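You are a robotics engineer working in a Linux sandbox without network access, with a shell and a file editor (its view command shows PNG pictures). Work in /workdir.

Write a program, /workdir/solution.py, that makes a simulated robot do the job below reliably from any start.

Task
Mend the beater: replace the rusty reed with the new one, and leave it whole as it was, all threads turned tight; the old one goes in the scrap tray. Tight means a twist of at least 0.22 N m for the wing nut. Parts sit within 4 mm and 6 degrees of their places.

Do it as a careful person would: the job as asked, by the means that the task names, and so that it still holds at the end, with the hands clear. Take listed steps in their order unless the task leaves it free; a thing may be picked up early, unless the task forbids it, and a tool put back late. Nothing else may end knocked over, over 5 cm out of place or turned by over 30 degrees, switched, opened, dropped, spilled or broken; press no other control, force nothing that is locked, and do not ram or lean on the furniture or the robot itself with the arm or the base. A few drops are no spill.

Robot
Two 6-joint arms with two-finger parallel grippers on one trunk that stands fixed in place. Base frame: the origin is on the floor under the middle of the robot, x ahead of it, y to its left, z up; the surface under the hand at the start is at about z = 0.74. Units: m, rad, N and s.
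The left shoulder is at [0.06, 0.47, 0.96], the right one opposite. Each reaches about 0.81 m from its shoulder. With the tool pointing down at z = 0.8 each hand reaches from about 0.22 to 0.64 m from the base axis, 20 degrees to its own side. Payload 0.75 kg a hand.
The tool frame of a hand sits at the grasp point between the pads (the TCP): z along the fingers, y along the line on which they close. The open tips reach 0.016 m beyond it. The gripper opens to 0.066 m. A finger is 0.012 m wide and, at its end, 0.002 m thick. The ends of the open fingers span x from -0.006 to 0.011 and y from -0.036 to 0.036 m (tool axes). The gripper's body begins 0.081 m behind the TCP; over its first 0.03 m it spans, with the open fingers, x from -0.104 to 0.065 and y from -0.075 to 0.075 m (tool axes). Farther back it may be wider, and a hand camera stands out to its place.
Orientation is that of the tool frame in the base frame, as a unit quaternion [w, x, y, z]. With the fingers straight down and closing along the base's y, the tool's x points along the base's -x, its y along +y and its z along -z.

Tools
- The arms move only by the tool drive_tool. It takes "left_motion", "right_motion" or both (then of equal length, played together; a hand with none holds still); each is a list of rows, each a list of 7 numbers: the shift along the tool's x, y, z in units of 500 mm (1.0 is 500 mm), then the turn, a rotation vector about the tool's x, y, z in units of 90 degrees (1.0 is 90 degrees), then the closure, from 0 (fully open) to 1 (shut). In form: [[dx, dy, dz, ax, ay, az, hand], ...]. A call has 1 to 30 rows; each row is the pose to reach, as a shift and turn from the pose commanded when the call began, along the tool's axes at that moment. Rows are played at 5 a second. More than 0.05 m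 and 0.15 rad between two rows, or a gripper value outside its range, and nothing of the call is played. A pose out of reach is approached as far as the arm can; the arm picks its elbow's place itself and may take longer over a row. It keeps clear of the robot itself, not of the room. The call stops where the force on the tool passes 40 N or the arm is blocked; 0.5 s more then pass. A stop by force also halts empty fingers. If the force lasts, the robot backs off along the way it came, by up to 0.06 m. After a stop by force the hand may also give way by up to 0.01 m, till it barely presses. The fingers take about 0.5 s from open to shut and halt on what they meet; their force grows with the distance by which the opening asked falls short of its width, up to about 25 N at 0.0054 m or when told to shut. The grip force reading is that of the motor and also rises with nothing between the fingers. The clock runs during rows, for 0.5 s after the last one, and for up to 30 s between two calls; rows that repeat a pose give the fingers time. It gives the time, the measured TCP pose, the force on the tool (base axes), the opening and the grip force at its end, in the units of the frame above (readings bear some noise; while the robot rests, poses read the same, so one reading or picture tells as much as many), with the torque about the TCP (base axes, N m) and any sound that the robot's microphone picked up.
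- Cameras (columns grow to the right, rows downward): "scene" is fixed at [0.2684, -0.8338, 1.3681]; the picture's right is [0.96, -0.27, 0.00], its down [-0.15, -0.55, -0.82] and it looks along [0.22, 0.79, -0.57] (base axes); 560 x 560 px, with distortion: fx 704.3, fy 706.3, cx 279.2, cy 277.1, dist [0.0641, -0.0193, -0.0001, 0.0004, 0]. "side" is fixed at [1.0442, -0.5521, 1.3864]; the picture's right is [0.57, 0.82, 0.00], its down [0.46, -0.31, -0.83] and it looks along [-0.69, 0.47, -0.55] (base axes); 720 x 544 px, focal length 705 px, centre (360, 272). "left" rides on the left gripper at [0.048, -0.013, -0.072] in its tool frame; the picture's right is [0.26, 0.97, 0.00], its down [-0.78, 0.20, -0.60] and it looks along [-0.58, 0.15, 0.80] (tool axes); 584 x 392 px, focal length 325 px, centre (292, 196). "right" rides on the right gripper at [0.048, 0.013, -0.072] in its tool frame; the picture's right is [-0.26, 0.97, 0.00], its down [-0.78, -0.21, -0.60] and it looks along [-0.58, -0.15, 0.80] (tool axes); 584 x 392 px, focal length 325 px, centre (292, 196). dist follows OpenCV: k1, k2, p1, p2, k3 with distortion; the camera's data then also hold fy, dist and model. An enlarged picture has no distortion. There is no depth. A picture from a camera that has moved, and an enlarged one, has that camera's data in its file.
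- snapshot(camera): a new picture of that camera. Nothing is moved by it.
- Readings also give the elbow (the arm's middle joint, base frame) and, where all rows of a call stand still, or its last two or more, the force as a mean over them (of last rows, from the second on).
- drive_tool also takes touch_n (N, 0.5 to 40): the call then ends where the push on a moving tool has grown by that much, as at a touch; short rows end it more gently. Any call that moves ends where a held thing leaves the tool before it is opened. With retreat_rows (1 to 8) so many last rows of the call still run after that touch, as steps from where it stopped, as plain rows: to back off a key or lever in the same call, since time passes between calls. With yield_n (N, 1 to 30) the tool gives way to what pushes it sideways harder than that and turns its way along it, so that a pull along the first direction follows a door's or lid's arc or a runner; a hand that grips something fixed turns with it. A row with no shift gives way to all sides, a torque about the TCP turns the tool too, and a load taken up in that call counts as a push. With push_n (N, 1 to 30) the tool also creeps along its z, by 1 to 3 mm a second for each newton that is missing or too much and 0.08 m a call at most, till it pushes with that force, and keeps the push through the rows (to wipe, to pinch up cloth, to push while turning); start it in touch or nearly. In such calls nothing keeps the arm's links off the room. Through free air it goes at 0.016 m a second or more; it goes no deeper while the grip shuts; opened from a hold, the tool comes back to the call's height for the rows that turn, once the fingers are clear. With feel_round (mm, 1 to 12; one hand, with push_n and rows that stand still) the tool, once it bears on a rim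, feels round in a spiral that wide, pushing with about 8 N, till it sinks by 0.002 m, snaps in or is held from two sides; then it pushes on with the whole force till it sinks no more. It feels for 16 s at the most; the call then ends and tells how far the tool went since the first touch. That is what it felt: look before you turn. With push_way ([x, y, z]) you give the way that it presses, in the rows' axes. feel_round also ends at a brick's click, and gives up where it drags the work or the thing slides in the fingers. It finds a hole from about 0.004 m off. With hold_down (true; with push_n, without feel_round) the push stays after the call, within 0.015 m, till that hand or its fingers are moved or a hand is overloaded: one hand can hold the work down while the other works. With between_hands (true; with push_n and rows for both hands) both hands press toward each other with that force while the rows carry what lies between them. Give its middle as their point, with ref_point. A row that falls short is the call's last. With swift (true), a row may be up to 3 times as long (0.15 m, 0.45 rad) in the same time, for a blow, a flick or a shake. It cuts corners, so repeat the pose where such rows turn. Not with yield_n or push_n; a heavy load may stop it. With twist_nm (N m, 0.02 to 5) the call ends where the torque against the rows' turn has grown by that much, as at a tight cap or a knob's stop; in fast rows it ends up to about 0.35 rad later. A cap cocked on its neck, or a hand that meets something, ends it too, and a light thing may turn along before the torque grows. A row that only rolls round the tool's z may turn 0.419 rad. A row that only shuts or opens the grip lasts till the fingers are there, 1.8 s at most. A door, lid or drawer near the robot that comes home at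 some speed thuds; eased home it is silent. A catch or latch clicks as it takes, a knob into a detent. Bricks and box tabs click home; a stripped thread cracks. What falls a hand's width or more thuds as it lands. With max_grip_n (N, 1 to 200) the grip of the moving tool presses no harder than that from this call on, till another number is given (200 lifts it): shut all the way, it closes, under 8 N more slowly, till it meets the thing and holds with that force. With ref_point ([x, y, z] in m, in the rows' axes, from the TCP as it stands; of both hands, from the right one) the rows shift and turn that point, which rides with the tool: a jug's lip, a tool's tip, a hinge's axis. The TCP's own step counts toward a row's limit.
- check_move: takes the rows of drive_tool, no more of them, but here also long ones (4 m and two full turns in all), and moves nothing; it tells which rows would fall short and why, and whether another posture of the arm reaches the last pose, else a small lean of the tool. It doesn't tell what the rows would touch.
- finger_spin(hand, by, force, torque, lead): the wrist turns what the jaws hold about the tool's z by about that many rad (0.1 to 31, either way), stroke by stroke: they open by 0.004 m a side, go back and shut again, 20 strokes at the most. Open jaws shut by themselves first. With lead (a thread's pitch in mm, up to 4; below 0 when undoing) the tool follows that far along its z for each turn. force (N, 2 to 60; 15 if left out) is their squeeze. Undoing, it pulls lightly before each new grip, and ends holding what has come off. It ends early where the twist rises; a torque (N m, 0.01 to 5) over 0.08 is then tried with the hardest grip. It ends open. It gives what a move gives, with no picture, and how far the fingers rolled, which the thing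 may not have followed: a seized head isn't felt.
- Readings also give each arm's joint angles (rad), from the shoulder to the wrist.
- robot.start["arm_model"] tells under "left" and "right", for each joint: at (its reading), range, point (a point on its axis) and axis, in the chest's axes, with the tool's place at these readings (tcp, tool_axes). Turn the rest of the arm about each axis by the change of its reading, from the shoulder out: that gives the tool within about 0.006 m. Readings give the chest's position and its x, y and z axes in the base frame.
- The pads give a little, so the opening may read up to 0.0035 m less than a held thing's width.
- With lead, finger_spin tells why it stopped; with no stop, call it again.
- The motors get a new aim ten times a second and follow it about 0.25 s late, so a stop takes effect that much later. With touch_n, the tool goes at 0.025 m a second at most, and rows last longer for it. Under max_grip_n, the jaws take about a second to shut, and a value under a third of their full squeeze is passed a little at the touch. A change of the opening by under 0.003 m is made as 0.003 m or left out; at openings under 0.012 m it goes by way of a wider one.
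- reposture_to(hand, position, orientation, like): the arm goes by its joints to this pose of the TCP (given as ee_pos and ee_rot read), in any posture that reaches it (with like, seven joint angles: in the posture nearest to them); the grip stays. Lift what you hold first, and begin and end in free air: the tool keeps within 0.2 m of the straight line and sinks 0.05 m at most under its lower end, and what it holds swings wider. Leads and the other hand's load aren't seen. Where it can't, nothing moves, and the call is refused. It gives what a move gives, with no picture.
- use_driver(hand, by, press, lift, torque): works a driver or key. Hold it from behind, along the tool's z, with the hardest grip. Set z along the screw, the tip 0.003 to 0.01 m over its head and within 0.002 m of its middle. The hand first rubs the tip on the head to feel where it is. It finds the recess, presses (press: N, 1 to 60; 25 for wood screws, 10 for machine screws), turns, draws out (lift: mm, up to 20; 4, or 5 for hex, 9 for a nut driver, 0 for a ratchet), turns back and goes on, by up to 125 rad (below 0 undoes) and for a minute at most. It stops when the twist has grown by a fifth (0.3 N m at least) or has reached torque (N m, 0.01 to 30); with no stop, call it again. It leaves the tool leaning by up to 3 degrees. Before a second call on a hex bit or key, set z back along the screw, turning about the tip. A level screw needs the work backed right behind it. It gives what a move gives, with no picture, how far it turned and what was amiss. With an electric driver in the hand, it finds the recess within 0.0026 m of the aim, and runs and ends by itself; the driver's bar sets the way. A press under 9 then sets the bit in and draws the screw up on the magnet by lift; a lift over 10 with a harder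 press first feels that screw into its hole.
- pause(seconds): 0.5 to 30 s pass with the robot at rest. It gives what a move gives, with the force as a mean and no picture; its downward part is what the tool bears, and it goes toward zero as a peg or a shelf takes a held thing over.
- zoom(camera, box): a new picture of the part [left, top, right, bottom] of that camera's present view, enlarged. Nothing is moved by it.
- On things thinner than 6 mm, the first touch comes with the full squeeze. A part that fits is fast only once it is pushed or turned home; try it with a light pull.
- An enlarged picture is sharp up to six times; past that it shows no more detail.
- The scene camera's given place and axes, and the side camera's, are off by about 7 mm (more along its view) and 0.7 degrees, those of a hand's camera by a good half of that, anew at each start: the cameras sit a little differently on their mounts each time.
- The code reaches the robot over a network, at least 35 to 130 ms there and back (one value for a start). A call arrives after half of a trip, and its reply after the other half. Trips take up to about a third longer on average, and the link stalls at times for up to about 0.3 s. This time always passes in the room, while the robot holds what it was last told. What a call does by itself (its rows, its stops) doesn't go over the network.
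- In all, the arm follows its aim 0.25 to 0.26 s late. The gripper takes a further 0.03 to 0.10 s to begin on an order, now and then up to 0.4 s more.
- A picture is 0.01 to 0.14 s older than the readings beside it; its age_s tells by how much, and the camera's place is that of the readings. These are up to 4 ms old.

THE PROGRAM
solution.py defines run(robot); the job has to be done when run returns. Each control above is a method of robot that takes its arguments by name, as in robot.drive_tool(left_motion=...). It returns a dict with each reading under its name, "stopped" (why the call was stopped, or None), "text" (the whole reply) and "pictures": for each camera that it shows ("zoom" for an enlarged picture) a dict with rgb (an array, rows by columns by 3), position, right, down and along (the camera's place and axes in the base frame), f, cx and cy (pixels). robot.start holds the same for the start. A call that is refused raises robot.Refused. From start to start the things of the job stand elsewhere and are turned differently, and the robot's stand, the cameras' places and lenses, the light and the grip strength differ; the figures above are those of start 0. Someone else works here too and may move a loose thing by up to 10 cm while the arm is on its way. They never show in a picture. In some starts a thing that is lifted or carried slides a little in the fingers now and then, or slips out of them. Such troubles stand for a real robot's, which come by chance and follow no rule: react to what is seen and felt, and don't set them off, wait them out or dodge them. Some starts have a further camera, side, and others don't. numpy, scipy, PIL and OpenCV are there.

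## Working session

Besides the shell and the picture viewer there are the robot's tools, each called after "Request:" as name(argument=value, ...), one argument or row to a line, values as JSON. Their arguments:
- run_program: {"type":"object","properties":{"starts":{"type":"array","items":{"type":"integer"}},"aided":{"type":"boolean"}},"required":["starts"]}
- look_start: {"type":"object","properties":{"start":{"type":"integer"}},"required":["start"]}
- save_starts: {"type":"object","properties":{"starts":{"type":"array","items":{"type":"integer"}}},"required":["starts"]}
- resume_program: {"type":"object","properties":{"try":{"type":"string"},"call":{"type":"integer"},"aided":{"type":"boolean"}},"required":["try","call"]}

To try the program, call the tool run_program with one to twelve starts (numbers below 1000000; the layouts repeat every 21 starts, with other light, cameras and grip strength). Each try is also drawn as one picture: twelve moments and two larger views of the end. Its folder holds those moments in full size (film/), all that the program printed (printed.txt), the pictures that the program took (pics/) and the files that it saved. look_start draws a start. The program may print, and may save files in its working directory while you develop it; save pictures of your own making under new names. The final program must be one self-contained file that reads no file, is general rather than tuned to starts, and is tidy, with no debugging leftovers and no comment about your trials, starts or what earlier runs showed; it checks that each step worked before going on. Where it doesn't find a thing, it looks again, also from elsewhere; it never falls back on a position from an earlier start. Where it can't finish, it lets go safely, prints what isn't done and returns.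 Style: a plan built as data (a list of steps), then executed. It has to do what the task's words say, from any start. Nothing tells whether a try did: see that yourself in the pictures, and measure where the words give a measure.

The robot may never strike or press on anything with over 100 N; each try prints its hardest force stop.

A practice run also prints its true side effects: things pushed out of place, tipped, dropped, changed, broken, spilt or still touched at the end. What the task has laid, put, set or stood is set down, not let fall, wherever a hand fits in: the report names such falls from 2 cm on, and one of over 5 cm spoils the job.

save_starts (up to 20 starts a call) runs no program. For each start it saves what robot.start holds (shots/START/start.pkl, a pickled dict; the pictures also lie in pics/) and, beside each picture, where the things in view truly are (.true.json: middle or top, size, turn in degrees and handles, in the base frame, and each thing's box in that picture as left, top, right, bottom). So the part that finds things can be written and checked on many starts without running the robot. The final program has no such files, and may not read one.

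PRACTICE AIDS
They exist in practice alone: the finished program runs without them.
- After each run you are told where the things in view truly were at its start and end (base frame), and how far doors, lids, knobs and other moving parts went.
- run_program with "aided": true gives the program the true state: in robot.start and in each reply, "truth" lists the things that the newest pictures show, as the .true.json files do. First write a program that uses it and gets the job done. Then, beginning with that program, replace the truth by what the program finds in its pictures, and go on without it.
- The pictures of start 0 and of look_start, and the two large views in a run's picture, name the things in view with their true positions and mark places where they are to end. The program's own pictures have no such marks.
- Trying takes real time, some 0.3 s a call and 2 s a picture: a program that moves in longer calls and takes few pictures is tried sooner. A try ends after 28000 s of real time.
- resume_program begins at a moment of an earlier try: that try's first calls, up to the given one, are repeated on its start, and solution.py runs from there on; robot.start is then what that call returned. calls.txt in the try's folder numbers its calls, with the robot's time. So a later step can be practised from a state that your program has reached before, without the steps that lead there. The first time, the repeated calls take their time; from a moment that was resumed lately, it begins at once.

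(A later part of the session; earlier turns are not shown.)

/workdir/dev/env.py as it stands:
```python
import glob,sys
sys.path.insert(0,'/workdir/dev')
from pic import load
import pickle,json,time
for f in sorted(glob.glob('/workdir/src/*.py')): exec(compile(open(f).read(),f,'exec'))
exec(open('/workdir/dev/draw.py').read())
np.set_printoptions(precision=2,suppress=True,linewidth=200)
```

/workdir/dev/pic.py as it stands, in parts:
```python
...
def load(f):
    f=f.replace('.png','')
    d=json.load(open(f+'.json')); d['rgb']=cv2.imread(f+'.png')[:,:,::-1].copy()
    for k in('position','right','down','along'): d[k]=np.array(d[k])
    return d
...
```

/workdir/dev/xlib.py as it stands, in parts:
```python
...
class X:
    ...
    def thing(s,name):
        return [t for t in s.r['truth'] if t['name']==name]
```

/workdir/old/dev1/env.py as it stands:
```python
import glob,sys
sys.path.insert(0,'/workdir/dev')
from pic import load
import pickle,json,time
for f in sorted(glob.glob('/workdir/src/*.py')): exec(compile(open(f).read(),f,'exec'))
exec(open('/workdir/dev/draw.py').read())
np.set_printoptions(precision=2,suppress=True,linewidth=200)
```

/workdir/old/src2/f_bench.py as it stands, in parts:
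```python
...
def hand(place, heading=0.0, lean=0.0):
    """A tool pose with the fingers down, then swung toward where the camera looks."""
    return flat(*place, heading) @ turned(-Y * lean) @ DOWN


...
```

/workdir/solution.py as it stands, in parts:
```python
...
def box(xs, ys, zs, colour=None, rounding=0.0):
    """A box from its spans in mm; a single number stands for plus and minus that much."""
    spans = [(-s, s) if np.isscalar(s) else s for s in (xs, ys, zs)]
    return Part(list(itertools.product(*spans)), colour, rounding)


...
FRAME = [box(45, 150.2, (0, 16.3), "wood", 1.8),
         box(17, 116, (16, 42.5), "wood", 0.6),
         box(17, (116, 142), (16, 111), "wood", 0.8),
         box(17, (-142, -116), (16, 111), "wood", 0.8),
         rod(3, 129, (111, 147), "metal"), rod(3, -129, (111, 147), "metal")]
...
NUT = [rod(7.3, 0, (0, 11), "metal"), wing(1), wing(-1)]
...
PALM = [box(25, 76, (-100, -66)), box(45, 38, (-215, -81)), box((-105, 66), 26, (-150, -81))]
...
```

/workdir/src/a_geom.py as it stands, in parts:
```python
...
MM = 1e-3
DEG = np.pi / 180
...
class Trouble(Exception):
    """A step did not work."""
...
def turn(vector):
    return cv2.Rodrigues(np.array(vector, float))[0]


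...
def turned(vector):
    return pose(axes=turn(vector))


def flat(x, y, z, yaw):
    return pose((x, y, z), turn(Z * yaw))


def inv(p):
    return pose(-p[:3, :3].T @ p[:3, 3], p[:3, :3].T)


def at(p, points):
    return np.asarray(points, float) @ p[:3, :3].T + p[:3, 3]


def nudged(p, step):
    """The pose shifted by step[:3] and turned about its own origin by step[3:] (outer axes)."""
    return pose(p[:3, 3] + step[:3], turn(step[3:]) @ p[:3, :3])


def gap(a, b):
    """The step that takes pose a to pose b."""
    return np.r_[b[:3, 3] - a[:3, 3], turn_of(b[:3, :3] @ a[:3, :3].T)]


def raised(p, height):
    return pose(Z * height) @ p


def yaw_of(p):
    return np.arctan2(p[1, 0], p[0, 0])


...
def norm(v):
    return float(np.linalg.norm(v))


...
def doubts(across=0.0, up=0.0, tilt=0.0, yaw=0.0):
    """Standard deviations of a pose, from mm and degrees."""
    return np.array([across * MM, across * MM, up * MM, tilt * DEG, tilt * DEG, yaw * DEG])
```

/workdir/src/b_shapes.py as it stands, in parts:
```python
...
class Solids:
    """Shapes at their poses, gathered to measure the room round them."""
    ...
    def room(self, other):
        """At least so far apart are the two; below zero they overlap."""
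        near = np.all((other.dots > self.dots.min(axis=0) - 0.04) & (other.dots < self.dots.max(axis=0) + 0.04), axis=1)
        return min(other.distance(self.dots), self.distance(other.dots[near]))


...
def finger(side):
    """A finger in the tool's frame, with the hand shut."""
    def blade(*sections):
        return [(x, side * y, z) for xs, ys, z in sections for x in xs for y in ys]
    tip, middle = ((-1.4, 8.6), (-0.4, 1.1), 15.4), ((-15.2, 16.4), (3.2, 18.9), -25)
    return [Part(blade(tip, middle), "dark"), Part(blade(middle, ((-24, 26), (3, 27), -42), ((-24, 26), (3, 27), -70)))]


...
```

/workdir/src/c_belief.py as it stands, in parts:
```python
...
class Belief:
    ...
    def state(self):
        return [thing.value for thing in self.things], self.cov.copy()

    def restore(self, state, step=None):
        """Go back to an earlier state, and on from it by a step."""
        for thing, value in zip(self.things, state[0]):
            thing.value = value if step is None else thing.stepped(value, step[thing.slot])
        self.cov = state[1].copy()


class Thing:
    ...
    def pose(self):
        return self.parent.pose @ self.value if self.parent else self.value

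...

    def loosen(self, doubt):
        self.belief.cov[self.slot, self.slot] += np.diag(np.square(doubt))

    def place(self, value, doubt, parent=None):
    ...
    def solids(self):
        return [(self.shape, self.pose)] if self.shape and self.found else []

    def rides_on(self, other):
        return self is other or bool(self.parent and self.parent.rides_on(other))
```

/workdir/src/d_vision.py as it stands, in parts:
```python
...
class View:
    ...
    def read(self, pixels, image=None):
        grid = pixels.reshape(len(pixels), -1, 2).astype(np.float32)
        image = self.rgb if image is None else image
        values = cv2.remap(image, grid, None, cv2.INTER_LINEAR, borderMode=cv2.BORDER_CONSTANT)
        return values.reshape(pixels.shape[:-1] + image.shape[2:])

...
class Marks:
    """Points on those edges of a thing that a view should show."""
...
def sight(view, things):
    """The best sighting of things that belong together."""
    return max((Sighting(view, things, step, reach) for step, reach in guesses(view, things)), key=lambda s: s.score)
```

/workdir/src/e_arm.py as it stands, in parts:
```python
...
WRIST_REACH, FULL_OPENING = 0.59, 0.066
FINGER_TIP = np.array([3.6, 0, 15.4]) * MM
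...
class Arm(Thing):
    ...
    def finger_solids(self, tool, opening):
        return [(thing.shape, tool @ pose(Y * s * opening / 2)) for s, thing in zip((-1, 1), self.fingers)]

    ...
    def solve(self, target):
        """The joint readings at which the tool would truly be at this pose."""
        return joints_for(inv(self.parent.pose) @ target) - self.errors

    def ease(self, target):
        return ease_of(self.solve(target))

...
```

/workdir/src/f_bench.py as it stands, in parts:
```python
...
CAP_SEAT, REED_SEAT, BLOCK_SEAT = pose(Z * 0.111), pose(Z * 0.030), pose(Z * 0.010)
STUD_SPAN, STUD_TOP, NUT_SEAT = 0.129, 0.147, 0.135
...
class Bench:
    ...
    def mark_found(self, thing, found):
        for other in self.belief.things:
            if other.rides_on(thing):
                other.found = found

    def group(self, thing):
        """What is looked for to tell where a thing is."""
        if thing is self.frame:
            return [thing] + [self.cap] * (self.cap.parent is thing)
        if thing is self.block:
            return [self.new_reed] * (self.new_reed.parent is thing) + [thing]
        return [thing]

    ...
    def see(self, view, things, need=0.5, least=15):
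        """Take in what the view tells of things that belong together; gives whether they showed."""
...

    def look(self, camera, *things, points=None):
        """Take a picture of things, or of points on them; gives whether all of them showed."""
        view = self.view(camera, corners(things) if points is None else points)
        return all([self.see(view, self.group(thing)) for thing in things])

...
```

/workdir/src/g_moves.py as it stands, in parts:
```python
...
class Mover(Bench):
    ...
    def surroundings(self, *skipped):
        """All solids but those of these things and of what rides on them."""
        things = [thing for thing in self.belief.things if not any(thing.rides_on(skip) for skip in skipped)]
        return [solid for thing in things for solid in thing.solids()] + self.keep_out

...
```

```bash
cd /workdir; python - <<'E'
def sub(f,a,b):
    s=open(f).read(); assert a in s,(f,a); open(f,'w').write(s.replace(a,b,1))
sub('src/c_belief.py','''    def loosen(self, doubt):
        self.belief.cov[self.slot, self.slot] += np.diag(np.square(doubt))
''','''    def loosen(self, doubt, pivot=None):
        """It may have shifted and turned by so much, about its origin or a point of its parent."""
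        root = np.diag(doubt)
        if pivot is not None:
            root[:3] += np.cross(root[3:].T, self.value[:3, 3] - pivot).T
        self.belief.cov[self.slot, self.slot] += root @ root.T
''')
sub('src/f_bench.py','''    def look(self, camera''','''    def see_again(self, view, thing, doubt, pivot=None):
        """The same for a thing that may have been moved by about so much since it was last seen."""
        before, things = self.belief.state(), self.group(thing)
        if sum(Marks(view, thing).count for thing in things) < 15:
            return False
        still = sight(view, things)
        thing.loosen(doubt, pivot)
        if sight(view, things).score < still.score + 0.08 * still.count + 3:
            self.belief.restore(before)
        if self.see(view, things):
            return True
        self.belief.restore(before)
        return False

    def look(self, camera''')
E
cat > src/h_plans.py <<'E'


# ---------------------------------------------------------------- choosing grasps and places

def pinches(height, offsets=(0,)):
    """Ways to hold a long thing across its thickness: the tool's pose on it, and what speaks against that."""
    return [(hand((0, offset * MM, height * MM), heading * DEG, lean * DEG) @ pose(-FINGER_TIP),
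             0.3 * (lean / 45) ** 2 + 0.3 * (offset / 60) ** 2 + 0.1 * (lean < 0))
            for offset in offsets for lean in range(-24, 49, 6) for heading in (90, -90)]


class Handling:
    """How a kind of thing is held, how far it is lifted out of its seat and how much room it takes on the mat."""

    def __init__(self, grasps, width, spare, lift, space=()):
        self.grasps, self.width, self.opening, self.lift, self.space = grasps, width, width + spare, lift, space


FOR_FRAME = Handling(pinches(114), 0.034, 0.024, 0.012)
FOR_CAP = Handling(pinches(9), 0.034, 0.022, 0.05, [box(42, 155, (3, 80)), box(82, 60, (80, 200))])
FOR_REED = Handling(pinches(76, (0, -25, 25, -50, 50)), 0.012, 0.028, 0.13)
FOR_NUT = Handling([(hand(Z * 0.0225, heading), 0) for heading in (0, np.pi)], 0.04, 0.013, 0.03,
                   [box(45, 50, (3, 85)), box(72, 80, (85, 200))])
TRAY_FLOOR, TRAY_SIDE, REED_HEIGHT, LAST_LEAN = 0.004, 0.0595, 0.09, 76 * DEG


class Planner(Mover):
    """Works out which arm holds what, how, and where things are put."""

    def handling(self, thing):
        return (FOR_FRAME if thing is self.frame else FOR_CAP if thing is self.cap
                else FOR_NUT if thing.shape is NUT else FOR_REED)

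    def seat(self, thing):
        """A part's place on the frame."""
        if thing.shape is NUT:
            return pose((0, STUD_SPAN if thing is self.nuts["left"] else -STUD_SPAN, NUT_SEAT))
        return CAP_SEAT if thing is self.cap else REED_SEAT

    def choose(self, thing, stations, gone=(), near=()):
        """The cost, arm and grasp that best serve to hold a thing at all these poses; None if there is none.

        What is gone will be out of the way by then; the fingers may come close to what is near."""
        handling, options = self.handling(thing), []
        held = thing.parent in self.arms
        for arm in [thing.parent] if held else self.arms:
            for grasp, cost in [(inv(thing.value), 0)] if held else handling.grasps:
                eases = itertools.takewhile(lambda ease: ease > 0.04, (arm.ease(place @ grasp) for place in stations))
                eases = list(eases)
                if len(eases) == len(stations):
                    options.append((cost + max(0.35 - min(eases), 0), arm, grasp))
        if not options:
            return None
        wide, close = (Solids(self.surroundings(*self.arms, thing, *gone, *more)) for more in ((), near))
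        riders = [rider for rider in self.belief.things if rider.rides_on(thing) and rider not in gone]
        own = Solids([(rider.shape, inv(thing.pose) @ rider.pose) for rider in riders])
        for cost, arm, grasp in sorted(options, key=lambda option: option[0])[:30]:
            if Solids([(PALM, grasp)]).room(own) > 0.004 and all(
                    Solids(arm.solids(arm.solve(place @ grasp))).room(wide) > 0.006
                    and Solids(arm.finger_solids(place @ grasp, handling.opening)).room(close) > 0.002
                    for place in stations):
                return cost, arm, grasp
        return None

    def ways_out(self, thing, place):
        return [place, raised(place, self.handling(thing).lift)]

    def spot(self, thing, gone=(), reserved=()):
        """The cost, arm and grasp for laying a thing aside, and the free place on the mat for it; or None."""
        here, space = thing.pose, self.handling(thing).space
        yaws = yaw_of(here) + np.array((0, 90, 180, -90) if thing.shape is NUT else (0, 15, -15, 35, -35, 60, -60)) * DEG
        places = [flat(x, here[1, 3] + y, self.table.pose[2, 3], yaw) for x in np.arange(0.2, 0.62, 0.015)
                  for y in np.arange(-0.3, 0.31, 0.02) for yaw in yaws]
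        margins = self.mat.margins(thing.shape, places)
        around = Solids(self.surroundings(*self.arms, thing, *gone) + list(reserved))
        ranked = sorted((norm(gap(here, place) * (1, 1, 0, 0, 0, 0.1)) + 4 * max(0.035 - margin, 0), i)
                        for i, (place, margin) in enumerate(zip(places, margins)) if margin > 0.012)
        free = (places[i] for _, i in ranked if Solids([(space, places[i])]).room(around) > 0.002)
        start = [] if thing.parent in self.arms else self.ways_out(thing, here)
        found = []
        for place in itertools.islice(free, 60):
            choice = self.choose(thing, start + [place, raised(place, 0.03)], gone)
            found += [choice + (place,)] if choice else []
            if len(found) >= 8 or (choice and choice[0] < 0.1):
                break
        return min(found, key=lambda option: option[0], default=None)

    def tipping(self, place, side, lean):
        """The shifts of the open hand by which a reed that leans in the tray is let down on the lower finger."""
        def edge(angle):
            return REED_HEIGHT * (side * np.sin(angle) * self.tray.pose[:3, 0] + np.cos(angle) * Z)
        first = lean + np.arcsin((FULL_OPENING - FOR_REED.width) / 2 / REED_HEIGHT)
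        return [pose(edge(angle) - edge(first)) @ place for angle in np.linspace(first, LAST_LEAN, 4)[1:]]

    def scrap_place(self, gone=()):
        """The cost, arm and grasp for the rusty reed, where it is leant in the tray and how it is let down; or None."""
        reed, found = self.old_reed, []
        start = [] if reed.parent in self.arms else self.ways_out(reed, reed.pose)
        for side, lean, flip in itertools.product((1, -1), np.array((20, 8)) * DEG, (0, np.pi)):
            foot = (-side * (TRAY_SIDE - 0.012), 0, TRAY_FLOOR + 0.004 * np.sin(lean))
            place = self.tray.pose @ pose(foot, turn(Y * side * lean) @ turn(Z * flip))
            path = self.tipping(place, side, lean)
            choice = self.choose(reed, start + [raised(place, 0.04), place, path[-1]], gone, [self.tray])
            found += [(choice[0] + 0.1 * (lean < 0.2),) + choice[1:] + (place, path)] if choice else []
        return min(found, key=lambda option: option[0], default=None)

    def reed_place(self, gone=()):
        """The cost, arm and grasp for the new reed, and its seat, either way round; or None."""
        reed = self.new_reed
        start = [] if reed.parent in self.arms else [reed.pose, raised(reed.pose, 0.04)]
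        seats = [REED_SEAT @ turned(Z * flip) for flip in (0, np.pi)]
        choices = [(self.choose(reed, start + self.ways_out(reed, self.frame.pose @ seat), gone), seat) for seat in seats]
        return min((choice + (seat,) for choice, seat in choices if choice), key=lambda option: option[0], default=None)

    def carry_choice(self, place):
        """The cost, arm and grasp for carrying the beater straight to a place; None if the way is not free."""
        here, step = self.frame.pose, gap(self.frame.pose, place)
        around = Solids(self.surroundings(*self.arms, self.frame)[:-2] + self.keep_out[1:])
        rooms = [Solids([(FRAME, nudged(here, step * share))]).room(around) for share in np.linspace(0, 1, 9)]
        if min(rooms) < min(0.012, 0.6 * rooms[0], 0.6 * rooms[-1]):
            return None
        return self.choose(self.frame, [here, raised(here, 0.03), raised(place, 0.03), place])

    def effort(self):
        """What speaks against doing the job with the beater where it is."""
        nuts, total = list(self.nuts.values()), 0.0
        for plan in ([lambda nut=nut: self.choose(nut, self.ways_out(nut, nut.pose)) for nut in nuts]
                     + [lambda: self.reed_place(nuts + [self.cap, self.old_reed]),
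                        lambda: self.scrap_place(nuts + [self.cap]), lambda: self.spot(self.cap, nuts)]):
            choice = plan()
            if choice is None:
                return np.inf
            total += choice[0]
        return total

    def work_place(self):
        """Where on the mat the arms can best work on the beater; None if that is where it stands."""
        here, kept = self.frame.pose, self.frame.value
        places = [flat(x, here[1, 3] + y, here[2, 3], yaw * DEG) for x in np.arange(0.34, 0.5, 0.015)
                  for y in np.arange(-0.12, 0.121, 0.015) for yaw in (0, 12, -12, 24, -24)]

        def drawback(place):
            points = at(place, (STUD_SPAN * Y, -STUD_SPAN * Y, 0 * Y))[:, :2]
            far = np.array([np.linalg.norm(points - arm.shoulder[:2], axis=1) for arm in self.arms])
            return (5 * np.maximum(far[:, :2].min(axis=0) - 0.53, 0).sum() + 3 * np.maximum(far[:, 2] - 0.58, 0).sum()
                    + norm(gap(here, place) * (0.5, 0.5, 0, 0, 0, 0.3)))

        around = Solids(self.surroundings(*self.arms, self.frame)[:-2] + self.keep_out[1:])
        places = [place for place, margin in zip(places, self.mat.margins(FRAME[:1], places)) if margin > 0.012]
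        free = (place for place in sorted(places, key=drawback) if Solids([(FRAME, place)]).room(around) > 0.022)
        found = [(self.effort(), None)]
        for place in itertools.islice(free, 40):
            if len(found) > 4 or found[0][0] < 0.3:
                break
            choice = self.carry_choice(place)
            self.frame.value = inv(self.table.pose) @ place
            effort = self.effort() + choice[0] + 0.2 if choice else np.inf
            self.frame.value = kept
            found += [(effort, place)] * bool(effort < np.inf)
        effort, place = min(found, key=lambda option: option[0])
        if effort == np.inf:
            raise Trouble("there is no place where the arms reach all parts of the beater")
        return place
E
cat > dev/mock.py <<'E'
# kinematic stand-in for the robot, for checking the planning offline
exec(open('/workdir/dev/env.py').read())
T=pickle.load(open('/workdir/dev/layouts.pkl','rb'))
class R: pass
def setup(i,cls):
    r=R(); r.start=pickle.load(open(f'/workdir/shots/{i}/start.pkl','rb')); b=cls(r)
    tr=lambda n:[t for t in T[i] if t['name']==n][0]
    for th,n,o in((b.frame,'loom beater',90),(b.block,'new reed',90),(b.tray,'scrap tray',0)):
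        t=tr(n); th.place(flat(*t['centre'][:2],0,np.radians(t['yaw']+o)),doubts(1,0,0,1)); b.mark_found(th,True)
    x,y=b.frame.pose[:2,3]; c=b.mat.cells
    b.mat.bare[:]=(c[...,0]>max(x-.256+.015,.18))&(c[...,1]>y-.3+.015)&(c[...,0]<x+.11)&(c[...,1]<y+.41)
    b.keep_out=[(FURNITURE,b.table.pose),(NEIGHBOURS,pose(b.frame.pose[:3,3]))]
    return b
def desc(c):
    if c is None: return 'NONE'
    g=c[2]; return f'{c[0]:.2f} {c[1].name[0]} lean{np.degrees(np.arcsin(-g[2,0]*-1)):.0f} off{at(g,FINGER_TIP)[1]*1e3:.0f}'
E
cat > /tmp/t3.py <<'E'
exec(open('/workdir/dev/mock.py').read())
for i in [int(a) for a in sys.argv[1:]] or range(21):
    b=setup(i,Planner); t0=time.time(); home=b.frame.pose
    e0=b.effort()
    try: p=b.work_place()
    except Trouble as e: print(i,e); continue
    c=None
    if p is not None: c=b.carry_choice(p); b.frame.value=inv(b.table.pose)@p
    nuts=list(b.nuts.values()); s=b.spot(b.cap,nuts)
    print(i,home[:2,3]*1e3,f'{e0:.2f}','->',None if p is None else (p[:2,3]*1e3).round().tolist()+[round(np.degrees(yaw_of(p)))],desc(c),'| nuts',[desc(b.choose(n,b.ways_out(n,n.pose)))[:6] for n in nuts],'| new',desc(b.reed_place(nuts+[b.cap,b.old_reed])),'| old',desc(b.scrap_place(nuts+[b.cap])),'| cap',desc(s),(s[3][:2,3]*1e3).round(),round(np.degrees(yaw_of(s[3]))),f'{time.time()-t0:.0f}s',flush=True)
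E
python /tmp/t3.py
```

```text
0 [ 510. -155.] inf -> [340.0, -110.0, 0] 0.00 r lean-0 off0 | nuts ['0.00 l', '0.00 r'] | new 0.00 r lean-0 off0 | old 0.26 l lean-36 off0 | cap 0.01 r lean-6 off0 [ 440. -110.] 0 2s
1 [ 510. -105.] inf -> [355.0, -45.0, 0] 0.04 r lean-12 off0 | nuts ['0.00 l', '0.00 r'] | new 0.00 r lean-0 off0 | old 0.09 l lean-24 off0 | cap 0.09 r lean-18 off0 [455. -65.] 0 2s
2 [ 460. -105.] inf -> [340.0, -105.0, 0] 0.00 r lean-0 off0 | nuts ['0.00 l', '0.00 r'] | new 0.00 r lean-0 off0 | old 0.22 l lean-36 off0 | cap 0.01 r lean-6 off0 [ 440. -105.] 0 2s
3 [460.  45.] 0.84 -> [400.0, 45.0, -12] 0.04 l lean-12 off0 | nuts ['0.00 l', '0.00 r'] | new 0.13 r lean-30 off0 | old 0.05 l lean-12 off0 | cap 0.00 l lean-0 off0 [305.  45.] -12 3s
4 [460. -55.] 1.06 -> [340.0, -55.0, 0] 0.02 r lean-12 off0 | nuts ['0.00 l', '0.00 r'] | new 0.00 r lean-0 off0 | old 0.09 l lean-24 off0 | cap 0.07 r lean-18 off0 [440. -55.] 0 3s
5 [460.  45.] 0.72 -> [370.0, 30.0, 0] 0.04 l lean-12 off0 | nuts ['0.00 l', '0.00 r'] | new 0.10 r lean-24 off0 | old 0.02 l lean-12 off0 | cap 0.00 l lean-0 off0 [275.  30.] 0 3s
6 [410.  45.] 0.22 -> None NONE | nuts ['0.00 l', '0.00 r'] | new 0.19 r lean-36 off0 | old 0.02 l lean-12 off0 | cap 0.01 l lean-6 off0 [305.  45.] 0 1s
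7 [410.  45.] 0.34 -> [355.0, 30.0, 0] 0.00 l lean-0 off0 | nuts ['0.00 l', '0.00 r'] | new 0.09 r lean-18 off0 | old 0.01 l lean-6 off0 | cap 0.00 l lean-0 off0 [260.  30.] 0 3s
8 [460.  45.] 0.72 -> [370.0, 30.0, 0] 0.04 l lean-12 off0 | nuts ['0.00 l', '0.00 r'] | new 0.09 r lean-24 off0 | old 0.02 l lean-12 off0 | cap 0.00 l lean-0 off0 [275.  30.] 0 3s
9 [ 460. -155.] inf -> [340.0, -125.0, 24] 0.00 r lean-0 off0 | nuts ['0.00 l', '0.00 r'] | new 0.00 r lean-0 off0 | old 0.27 l lean-36 off0 | cap 0.00 r lean-0 off0 [ 440. -125.] 24 2s
10 [ 460. -105.] inf -> [340.0, -105.0, 12] 0.00 r lean-0 off0 | nuts ['0.00 l', '0.00 r'] | new 0.00 r lean-0 off0 | old 0.31 l lean-24 off25 | cap 0.01 r lean-6 off0 [ 440. -105.] 12 2s
11 [460. -55.] 1.08 -> [355.0, -10.0, 0] 0.02 r lean-12 off0 | nuts ['0.00 l', '0.00 r'] | new 0.02 r lean-12 off0 | old 0.12 l lean-18 off0 | cap 0.01 r lean-6 off0 [260. -10.] 0 4s
12 [460.  45.] 0.72 -> [340.0, 60.0, 0] 0.04 l lean-12 off0 | nuts ['0.00 l', '0.00 r'] | new 0.09 r lean-24 off0 | old 0.00 l lean-0 off0 | cap 0.06 l lean-18 off0 [440.  60.] 0 3s
13 there is no place where the arms reach all parts of the beater
14 there is no place where the arms reach all parts of the beater
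15 [460.  45.] 0.74 -> [340.0, 30.0, 0] 0.04 l lean-12 off0 | nuts ['0.00 l', '0.00 r'] | new 0.05 r lean-18 off0 | old 0.00 l lean-0 off0 | cap 0.08 l lean-18 off0 [440.  50.] 0 3s
16 [460. -55.] 1.08 -> [355.0, -55.0, 12] 0.02 r lean-12 off0 | nuts ['0.00 l', '0.00 r'] | new 0.00 r lean-0 off0 | old 0.09 l lean-24 off0 | cap 0.10 r lean-12 off0 [455. -75.] 12 4s
17 [ 460. -105.] inf -> [340.0, -60.0, 0] 0.00 r lean-0 off0 | nuts ['0.00 l', '0.00 r'] | new 0.00 r lean-0 off0 | old 0.09 l lean-24 off0 | cap 0.06 r lean-18 off0 [440. -60.] 0 3s
18 [410.  -5.] 0.28 -> None NONE | nuts ['0.00 l', '0.00 r'] | new 0.14 r lean-18 off0 | old 0.09 l lean-24 off0 | cap 0.06 l lean-18 off0 [305.  -5.] 0 2s
19 [460. -55.] 1.08 -> [355.0, -10.0, 0] 0.02 r lean-12 off0 | nuts ['0.00 l', '0.00 r'] | new 0.02 r lean-12 off0 | old 0.09 l lean-12 off0 | cap 0.01 r lean-6 off0 [260. -10.] 0 4s
20 [460. -55.] 1.08 -> [340.0, -25.0, -12] 0.02 r lean-12 off0 | nuts ['0.00 l', '0.00 r'] | new 0.01 r lean-6 off0 | old 0.05 l lean-18 off0 | cap 0.02 r lean-12 off0 [425. -65.] -12 3s
```

```bash
cd /workdir; cat > /tmp/t4.py <<'E'
exec(open('/workdir/dev/mock.py').read())
for i in (13,14):
    b=setup(i,Planner); nuts=list(b.nuts.values())
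    print(i,b.frame.pose[:2,3],'tray',b.tray.pose[:2,3],np.degrees(yaw_of(b.tray.pose)),'block',b.block.pose[:2,3],np.degrees(yaw_of(b.block.pose)))
    oe=b.effort; oc=b.carry_choice
    def eff():
        print('   ',(b.frame.pose[:2,3]*1e3).round(),round(np.degrees(yaw_of(b.frame.pose))),[desc(b.choose(n,b.ways_out(n,n.pose)))[:6] for n in nuts],'| new',desc(b.reed_place(nuts+[b.cap,b.old_reed])),'| old',desc(b.scrap_place(nuts+[b.cap])),'| cap',desc(b.spot(b.cap,nuts))); return oe()
    def cc(p):
        c=oc(p)
        if c is None: print('   no carry',(p[:2,3]*1e3).round(),round(np.degrees(yaw_of(p))),end=';')
        return c
    b.effort=eff; b.carry_choice=cc
    try: b.work_place()
    except Trouble as e: print(e)
E
python /tmp/t4.py | cut -c1-260 | awk 'NR<14 || /^14/ {print; if(/^14/) f=1; next} f&&c++<14'
```

```text
13 [ 0.46 -0.1 ] tray [0.47 0.17] -66.0 block [ 0.47 -0.32] 79.0
    [ 460. -105.] 0 ['NONE', '0.00 r'] | new 0.02 r lean-12 off0 | old NONE | cap 0.00 r lean-0 off0
   no carry [340. -30.] 24;   no carry [340. -45.] 24;   no carry [340. -60.] 24;   no carry [340. -75.] 24;   no carry [355. -75.] 24;   no carry [340. -90.] 24;   no carry [355. -90.] 24;   no carry [ 340. -105.] 24;   no carry [ 340. -150.] -24;   no carry 
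    [ 475. -105.] 0 ['NONE', '0.00 r'] | new 0.06 r lean-18 off0 | old NONE | cap 0.01 r lean-6 off0
    [ 445. -105.] -12 ['NONE', '0.00 r'] | new 0.01 r lean-6 off0 | old NONE | cap 0.00 r lean-0 off0
    [430. -90.] -24 ['NONE', '0.00 r'] | new 0.01 r lean-6 off0 | old NONE | cap 0.00 r lean-0 off0
    [ 460. -105.] -12 ['NONE', '0.00 r'] | new 0.02 r lean-12 off0 | old NONE | cap 0.00 r lean-0 off0
    [ 490. -105.] 0 ['NONE', '0.00 r'] | new 0.06 r lean-18 off0 | old NONE | cap 0.02 r lean-12 off0
there is no place where the arms reach all parts of the beater
14 [ 0.56 -0.15] tray [0.52 0.13] -71.0 block [ 0.46 -0.36] 88.0
    [ 560. -155.] 0 ['NONE', '0.00 r'] | new 0.33 r lean24 off-25 | old NONE | cap 0.10 r lean-24 off0
    [ 385. -155.] 0 ['0.07 r', '0.00 r'] | new 0.00 r lean-0 off0 | old NONE | cap 0.01 r lean-6 off0
    [ 400. -155.] 0 ['0.16 r', '0.00 r'] | new 0.00 r lean-0 off0 | old NONE | cap 0.04 r lean-12 off0
    [ 415. -155.] 0 ['0.29 r', '0.00 r'] | new 0.00 r lean-0 off0 | old NONE | cap 0.08 r lean-12 off0
    [ 430. -155.] 0 ['NONE', '0.00 r'] | new 0.00 r lean-0 off0 | old NONE | cap 0.09 r lean-12 off0
    [ 445. -155.] 0 ['NONE', '0.00 r'] | new 0.00 r lean-0 off0 | old NONE | cap 0.14 r lean-12 off0
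    [ 475. -140.] 24 ['NONE', '0.00 r'] | new 0.02 r lean-12 off0 | old NONE | cap NONE
    [ 460. -155.] 0 ['NONE', '0.00 r'] | new 0.00 r lean-0 off0 | old NONE | cap 0.00 r lean-0 off0
    [ 490. -155.] 24 ['NONE', '0.00 r'] | new 0.06 r lean-12 off0 | old NONE | cap NONE
    [ 475. -140.] 12 ['NONE', '0.00 r'] | new 0.02 r lean-12 off0 | old NONE | cap 0.00 r lean-0 off0
    [ 490. -140.] 24 ['NONE', '0.00 r'] | new 0.14 r lean-12 off0 | old NONE | cap NONE
    [ 475. -155.] 0 ['NONE', '0.00 r'] | new 0.00 r lean-0 off0 | old NONE | cap 0.00 r lean-0 off0
    [ 490. -140.] 12 ['NONE', '0.00 r'] | new 0.06 r lean-12 off0 | old NONE | cap 0.00 r lean-0 off0
    [ 490. -155.] 0 ['NONE', '0.00 r'] | new 0.02 r lean-12 off0 | old NONE | cap 0.00 r lean-0 off0
    [ 475. -140.] -12 ['NONE', '0.00 r'] | new 0.01 r lean-6 off0 | old NONE | cap 0.14 r lean-18 off0
    [ 460. -140.] -24 ['NONE', '0.00 r'] | new 0.01 r lean-6 off0 | old NONE | cap 0.13 r lean-24 off0
    [ 490. -140.] -12 ['NONE', '0.00 r'] | new 0.02 r lean-12 off0 | old NONE | cap 0.00 r lean-0 off0
```

```bash
cd /workdir; python - <<'E'
def sub(f,a,b):
    s=open(f).read(); assert a in s,(f,a); open(f,'w').write(s.replace(a,b,1))
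f='src/h_plans.py'
sub(f,'0.012, 0.028, 0.13)','0.012, 0.028, 0.04)')
sub(f,'''    def ways_out(self, thing, place):
        return [place, raised(place, self.handling(thing).lift)]
''','''    def ways_out(self, thing, place):
        """A thing's poses from its place out into the free; a reed leaves the frame over the posts, to the front."""
        if self.handling(thing) is FOR_REED and norm(gap(self.frame.pose @ REED_SEAT, place)[:3]) < 0.02:
            return [place, raised(place, 0.091), pose(-0.045 * self.frame.pose[:3, 0]) @ raised(place, 0.105)]
        return [place, raised(place, self.handling(thing).lift)]
''')
sub(f,"else [reed.pose, raised(reed.pose, 0.04)]","else self.ways_out(reed, reed.pose)")
s=open(f).read()
a=s.index('    def carry_choice'); b=s.index('    def effort')
s=s[:a]+'''    def neighbours(self):
        """What stands round the beater."""
        return Solids([solid for solid in self.surroundings(*self.arms, self.frame) if solid[0] is not FURNITURE])

    def carry_choice(self, place):
        """The cost, arm and grasp for carrying the beater to a place, and a pose to pass on the way; or None."""
        here, around = self.frame.pose, self.neighbours()

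        def room(a, b):
            return min(Solids([(FRAME, nudged(a, gap(a, b) * share))]).room(around) for share in (0.25, 0.5, 0.75, 1))

        passes = [pose(Y * aside) @ nudged(here, gap(here, place) * share)
                  for aside in (0, 0.01, -0.01, 0.022, -0.022, 0.035, -0.035) for share in (0.5, 0.25, 0.75)]
        rooms = [min(room(here, via), room(place, via), 0.02) for via in passes]
        choice = max(rooms) > min(0.008, 0.7 * room(here, here), 0.7 * room(place, place)) and self.choose(
            self.frame, [here, raised(here, 0.03), raised(place, 0.03), place])
        return choice + (passes[np.argmax(rooms)],) if choice else None

'''+s[b:]
s=s.replace("around = Solids(self.surroundings(*self.arms, self.frame)[:-2] + self.keep_out[1:])","around = self.neighbours()").replace("room(around) > 0.022)","room(around) > 0.015)")
open(f,'w').write(s)
E
python /tmp/t3.py | cut -c1-230
```

```text
0 [ 510. -155.] inf -> [340.0, -110.0, 0] 0.00 r lean-0 off0 | nuts ['0.00 l', '0.00 r'] | new 0.00 r lean-0 off0 | old 0.21 l lean-24 off25 | cap 0.01 r lean-6 off0 [ 440. -110.] 0 3s
1 [ 510. -105.] inf -> [355.0, -30.0, -12] 0.04 r lean-12 off0 | nuts ['0.00 l', '0.00 r'] | new 0.00 r lean-0 off0 | old 0.05 l lean-18 off0 | cap 0.03 r lean-12 off0 [440. -70.] -12 3s
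2 [ 460. -105.] inf -> [340.0, -105.0, 0] 0.00 r lean-0 off0 | nuts ['0.00 l', '0.00 r'] | new 0.00 r lean-0 off0 | old 0.16 l lean-24 off25 | cap 0.01 r lean-6 off0 [ 440. -105.] 0 3s
3 [460.  45.] 0.62 -> [340.0, 45.0, 12] 0.04 l lean-12 off0 | nuts ['0.00 l', '0.00 r'] | new 0.06 r lean-18 off0 | old 0.00 l lean-0 off0 | cap 0.07 l lean-18 off0 [440.  45.] 12 4s
4 [460. -55.] 0.69 -> [385.0, -25.0, 0] 0.02 r lean-12 off0 | nuts ['0.00 l', '0.00 r'] | new 0.01 r lean-6 off0 | old 0.08 l lean-18 off0 | cap 0.01 r lean-6 off0 [290. -45.] 0 4s
5 [460.  45.] 0.54 -> [355.0, 15.0, 0] 0.04 l lean-12 off0 | nuts ['0.00 l', '0.00 r'] | new 0.02 r lean-12 off0 | old 0.01 l lean-6 off0 | cap 0.01 l lean-6 off0 [260.  15.] 0 4s
6 [410.  45.] 0.15 -> None NONE | nuts ['0.00 l', '0.00 r'] | new 0.13 r lean-30 off0 | old 0.01 l lean-6 off0 | cap 0.01 l lean-6 off0 [305.  45.] 0 2s
7 [410.  45.] 0.25 -> None NONE | nuts ['0.00 l', '0.00 r'] | new 0.24 r lean-18 off25 | old 0.01 l lean-6 off0 | cap 0.01 l lean-6 off0 [305.  45.] 0 2s
8 [460.  45.] 0.54 -> [370.0, 30.0, 0] 0.04 l lean-12 off0 | nuts ['0.00 l', '0.00 r'] | new 0.05 r lean-18 off0 | old 0.01 l lean-6 off0 | cap 0.00 l lean-0 off0 [275.  30.] 0 4s
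9 [ 460. -155.] inf -> [340.0, -110.0, 24] 0.00 r lean-0 off0 | nuts ['0.00 l', '0.00 r'] | new 0.00 r lean-0 off0 | old 0.13 l lean-30 off0 | cap 0.02 r lean-12 off0 [ 485. -150.] 9 4s
10 [ 460. -105.] inf -> [340.0, -105.0, 12] 0.00 r lean-0 off0 | nuts ['0.00 l', '0.00 r'] | new 0.00 r lean-0 off0 | old 0.23 l lean-30 off0 | cap 0.01 r lean-6 off0 [ 440. -105.] 12 3s
11 [460. -55.] 0.72 -> [355.0, -10.0, 0] 0.02 r lean-12 off0 | nuts ['0.00 l', '0.00 r'] | new 0.01 r lean-6 off0 | old 0.10 l lean-6 off25 | cap 0.01 r lean-6 off0 [260. -10.] 0 5s
12 [460.  45.] 0.54 -> [340.0, 45.0, 12] 0.04 l lean-12 off0 | nuts ['0.00 l', '0.00 r'] | new 0.06 r lean-18 off0 | old 0.00 l lean-0 off0 | cap 0.01 l lean-6 off0 [425.  85.] 12 4s
13 [ 460. -105.] inf -> [340.0, -105.0, 12] 0.00 r lean-0 off0 | nuts ['0.00 l', '0.00 r'] | new 0.00 r lean-0 off0 | old 0.23 l lean-24 off25 | cap 0.01 r lean-6 off0 [ 440. -105.] 12 4s
14 there is no place where the arms reach all parts of the beater
15 [460.  45.] 0.54 -> [355.0, 15.0, 0] 0.04 l lean-12 off0 | nuts ['0.00 l', '0.00 r'] | new 0.02 r lean-12 off0 | old 0.01 l lean-6 off0 | cap 0.01 l lean-6 off0 [260.  15.] 0 4s
16 [460. -55.] 0.72 -> [340.0, -55.0, 12] 0.02 r lean-12 off0 | nuts ['0.00 l', '0.00 r'] | new 0.00 r lean-0 off0 | old 0.05 l lean-18 off0 | cap 0.06 r lean-12 off0 [440. -75.] 12 4s
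17 [ 460. -105.] inf -> [370.0, -45.0, 0] 0.00 r lean-0 off0 | nuts ['0.00 l', '0.00 r'] | new 0.00 r lean-0 off0 | old 0.09 l lean-24 off0 | cap 0.00 r lean-0 off0 [275. -45.] 0 3s
18 [410.  -5.] 0.20 -> None NONE | nuts ['0.00 l', '0.00 r'] | new 0.07 r lean-12 off25 | old 0.07 l lean-18 off0 | cap 0.06 l lean-18 off0 [305.  -5.] 0 2s
19 [460. -55.] 0.72 -> [370.0, -10.0, 0] 0.02 r lean-12 off0 | nuts ['0.00 l', '0.00 r'] | new 0.02 r lean-12 off0 | old 0.03 l lean-12 off0 | cap 0.01 r lean-6 off0 [275. -10.] 0 5s
20 [460. -55.] 0.72 -> [370.0, -25.0, 0] 0.02 r lean-12 off0 | nuts ['0.00 l', '0.00 r'] | new 0.01 r lean-6 off0 | old 0.05 l lean-18 off0 | cap 0.01 r lean-6 off0 [275. -25.] 0 4s
```

```bash
cd /workdir; cat > /tmp/t4.py <<'E'
exec(open('/workdir/dev/mock.py').read())
b=setup(14,Planner); nuts=list(b.nuts.values()); b.frame.value=flat(.385,-.155,0,0); r=b.old_reed; a=b.left
wide=Solids(b.surroundings(*b.arms,r,*nuts,b.cap)); close=Solids(b.surroundings(*b.arms,r,*nuts,b.cap,b.tray))
for g,c in FOR_REED.grasps:
    st=b.ways_out(r,r.pose); e=[a.ease(p@g) for p in st]
    if min(e)>0:
        out=[]
        for side,lean,flip in itertools.product((1,-1),np.array((20,))*DEG,(0,np.pi)):
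            place=b.tray.pose@pose((-side*(TRAY_SIDE-.012),0,.005),turn(Y*side*lean)@turn(Z*flip)); ps=[raised(place,.04),place,b.tipping(place,side,lean)[-1]]
            out.append(f'{min(a.ease(p@g) for p in ps):.2f}/{min(Solids(a.solids(a.solve(p@g))).room(wide) for p in ps)*1e3:.0f}')
        print(desc((c,a,g)),np.array(e),'room',round(Solids(a.solids(a.solve(st[0]@g))).room(wide)*1e3),round(Solids(a.finger_solids(st[0]@g,.04)).room(close)*1e3),out)
E
python /tmp/t4.py
```

```text
0.34 l lean-48 off0 [0.19 0.2  0.41] room -8 38 ['-0.35/2', '0.08/-6', '-0.35/-7', '0.28/-6']
0.31 l lean-42 off25 [0.25 0.24 0.44] room -16 26 ['-0.35/8', '0.10/4', '-0.35/-2', '0.27/4']
0.39 l lean-48 off25 [0.28 0.39 0.41] room -13 20 ['-0.35/3', '0.11/-6', '-0.35/-11', '0.24/-6']
0.34 l lean-30 off50 [0.23 0.02 0.28] room 1 23 ['-0.35/15', '0.10/5', '-0.35/2', '0.12/21']
0.40 l lean-36 off50 [0.3  0.27 0.46] room -4 20 ['-0.35/11', '0.12/4', '-0.35/-4', '0.20/13']
0.47 l lean-42 off50 [0.34 0.43 0.5 ] room -7 20 ['-0.35/8', '0.13/3', '-0.35/-12', '0.30/12']
0.55 l lean-48 off50 [0.31 0.46 0.38] room 1 17 ['-0.35/3', '0.13/3', '-0.35/-21', '0.21/7']
```

```bash
cd /workdir; python - <<'E'
def sub(f,a,b):
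    s=open(f).read(); assert a in s,(f,a); open(f,'w').write(s.replace(a,b,1))
f='src/h_plans.py'
sub(f,'(0, -25, 25, -50, 50)','(0, -20, 20, -40, 40, -60, 60)')
sub(f,"for x in np.arange(0.34, 0.5, 0.015)\n                  for y in np.arange(-0.12, 0.121, 0.015) for yaw in (0, 12, -12, 24, -24)]","for x in np.arange(0.35, 0.5, 0.01)\n                  for y in np.arange(-0.12, 0.121, 0.015) for yaw in (0, 10, -10, 20, -20)]")
sub(f,"self.mat.margins(FRAME[:1], places)) if margin > 0.012]","self.mat.margins(FRAME[:1], places)) if margin > 0]")
E
python /tmp/t3.py 14 0 9 13 | cut -c1-230
```

```text
14 [ 560. -155.] inf -> [370.0, -155.0, 0] 0.09 r lean-24 off0 | nuts ['0.00 r', '0.00 r'] | new 0.00 r lean-0 off0 | old 0.76 l lean24 off60 | cap 0.00 r lean-0 off0 [ 470. -155.] 0 11s
0 [ 510. -155.] inf -> [350.0, -110.0, 0] 0.00 r lean-0 off0 | nuts ['0.00 l', '0.00 r'] | new 0.00 r lean-0 off0 | old 0.22 l lean-30 off20 | cap 0.01 r lean-6 off0 [ 440. -110.] 0 3s
9 [ 460. -155.] inf -> [350.0, -125.0, 20] 0.00 r lean-0 off0 | nuts ['0.00 l', '0.00 r'] | new 0.00 r lean-0 off0 | old 0.27 l lean-30 off20 | cap 0.01 r lean-6 off0 [ 455. -125.] 20 3s
13 [ 460. -105.] inf -> [350.0, -105.0, 20] 0.00 r lean-0 off0 | nuts ['0.00 l', '0.00 r'] | new 0.00 r lean-0 off0 | old 0.22 l lean-24 off20 | cap 0.06 r lean-12 off0 [440. -85.] 20 4s
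```

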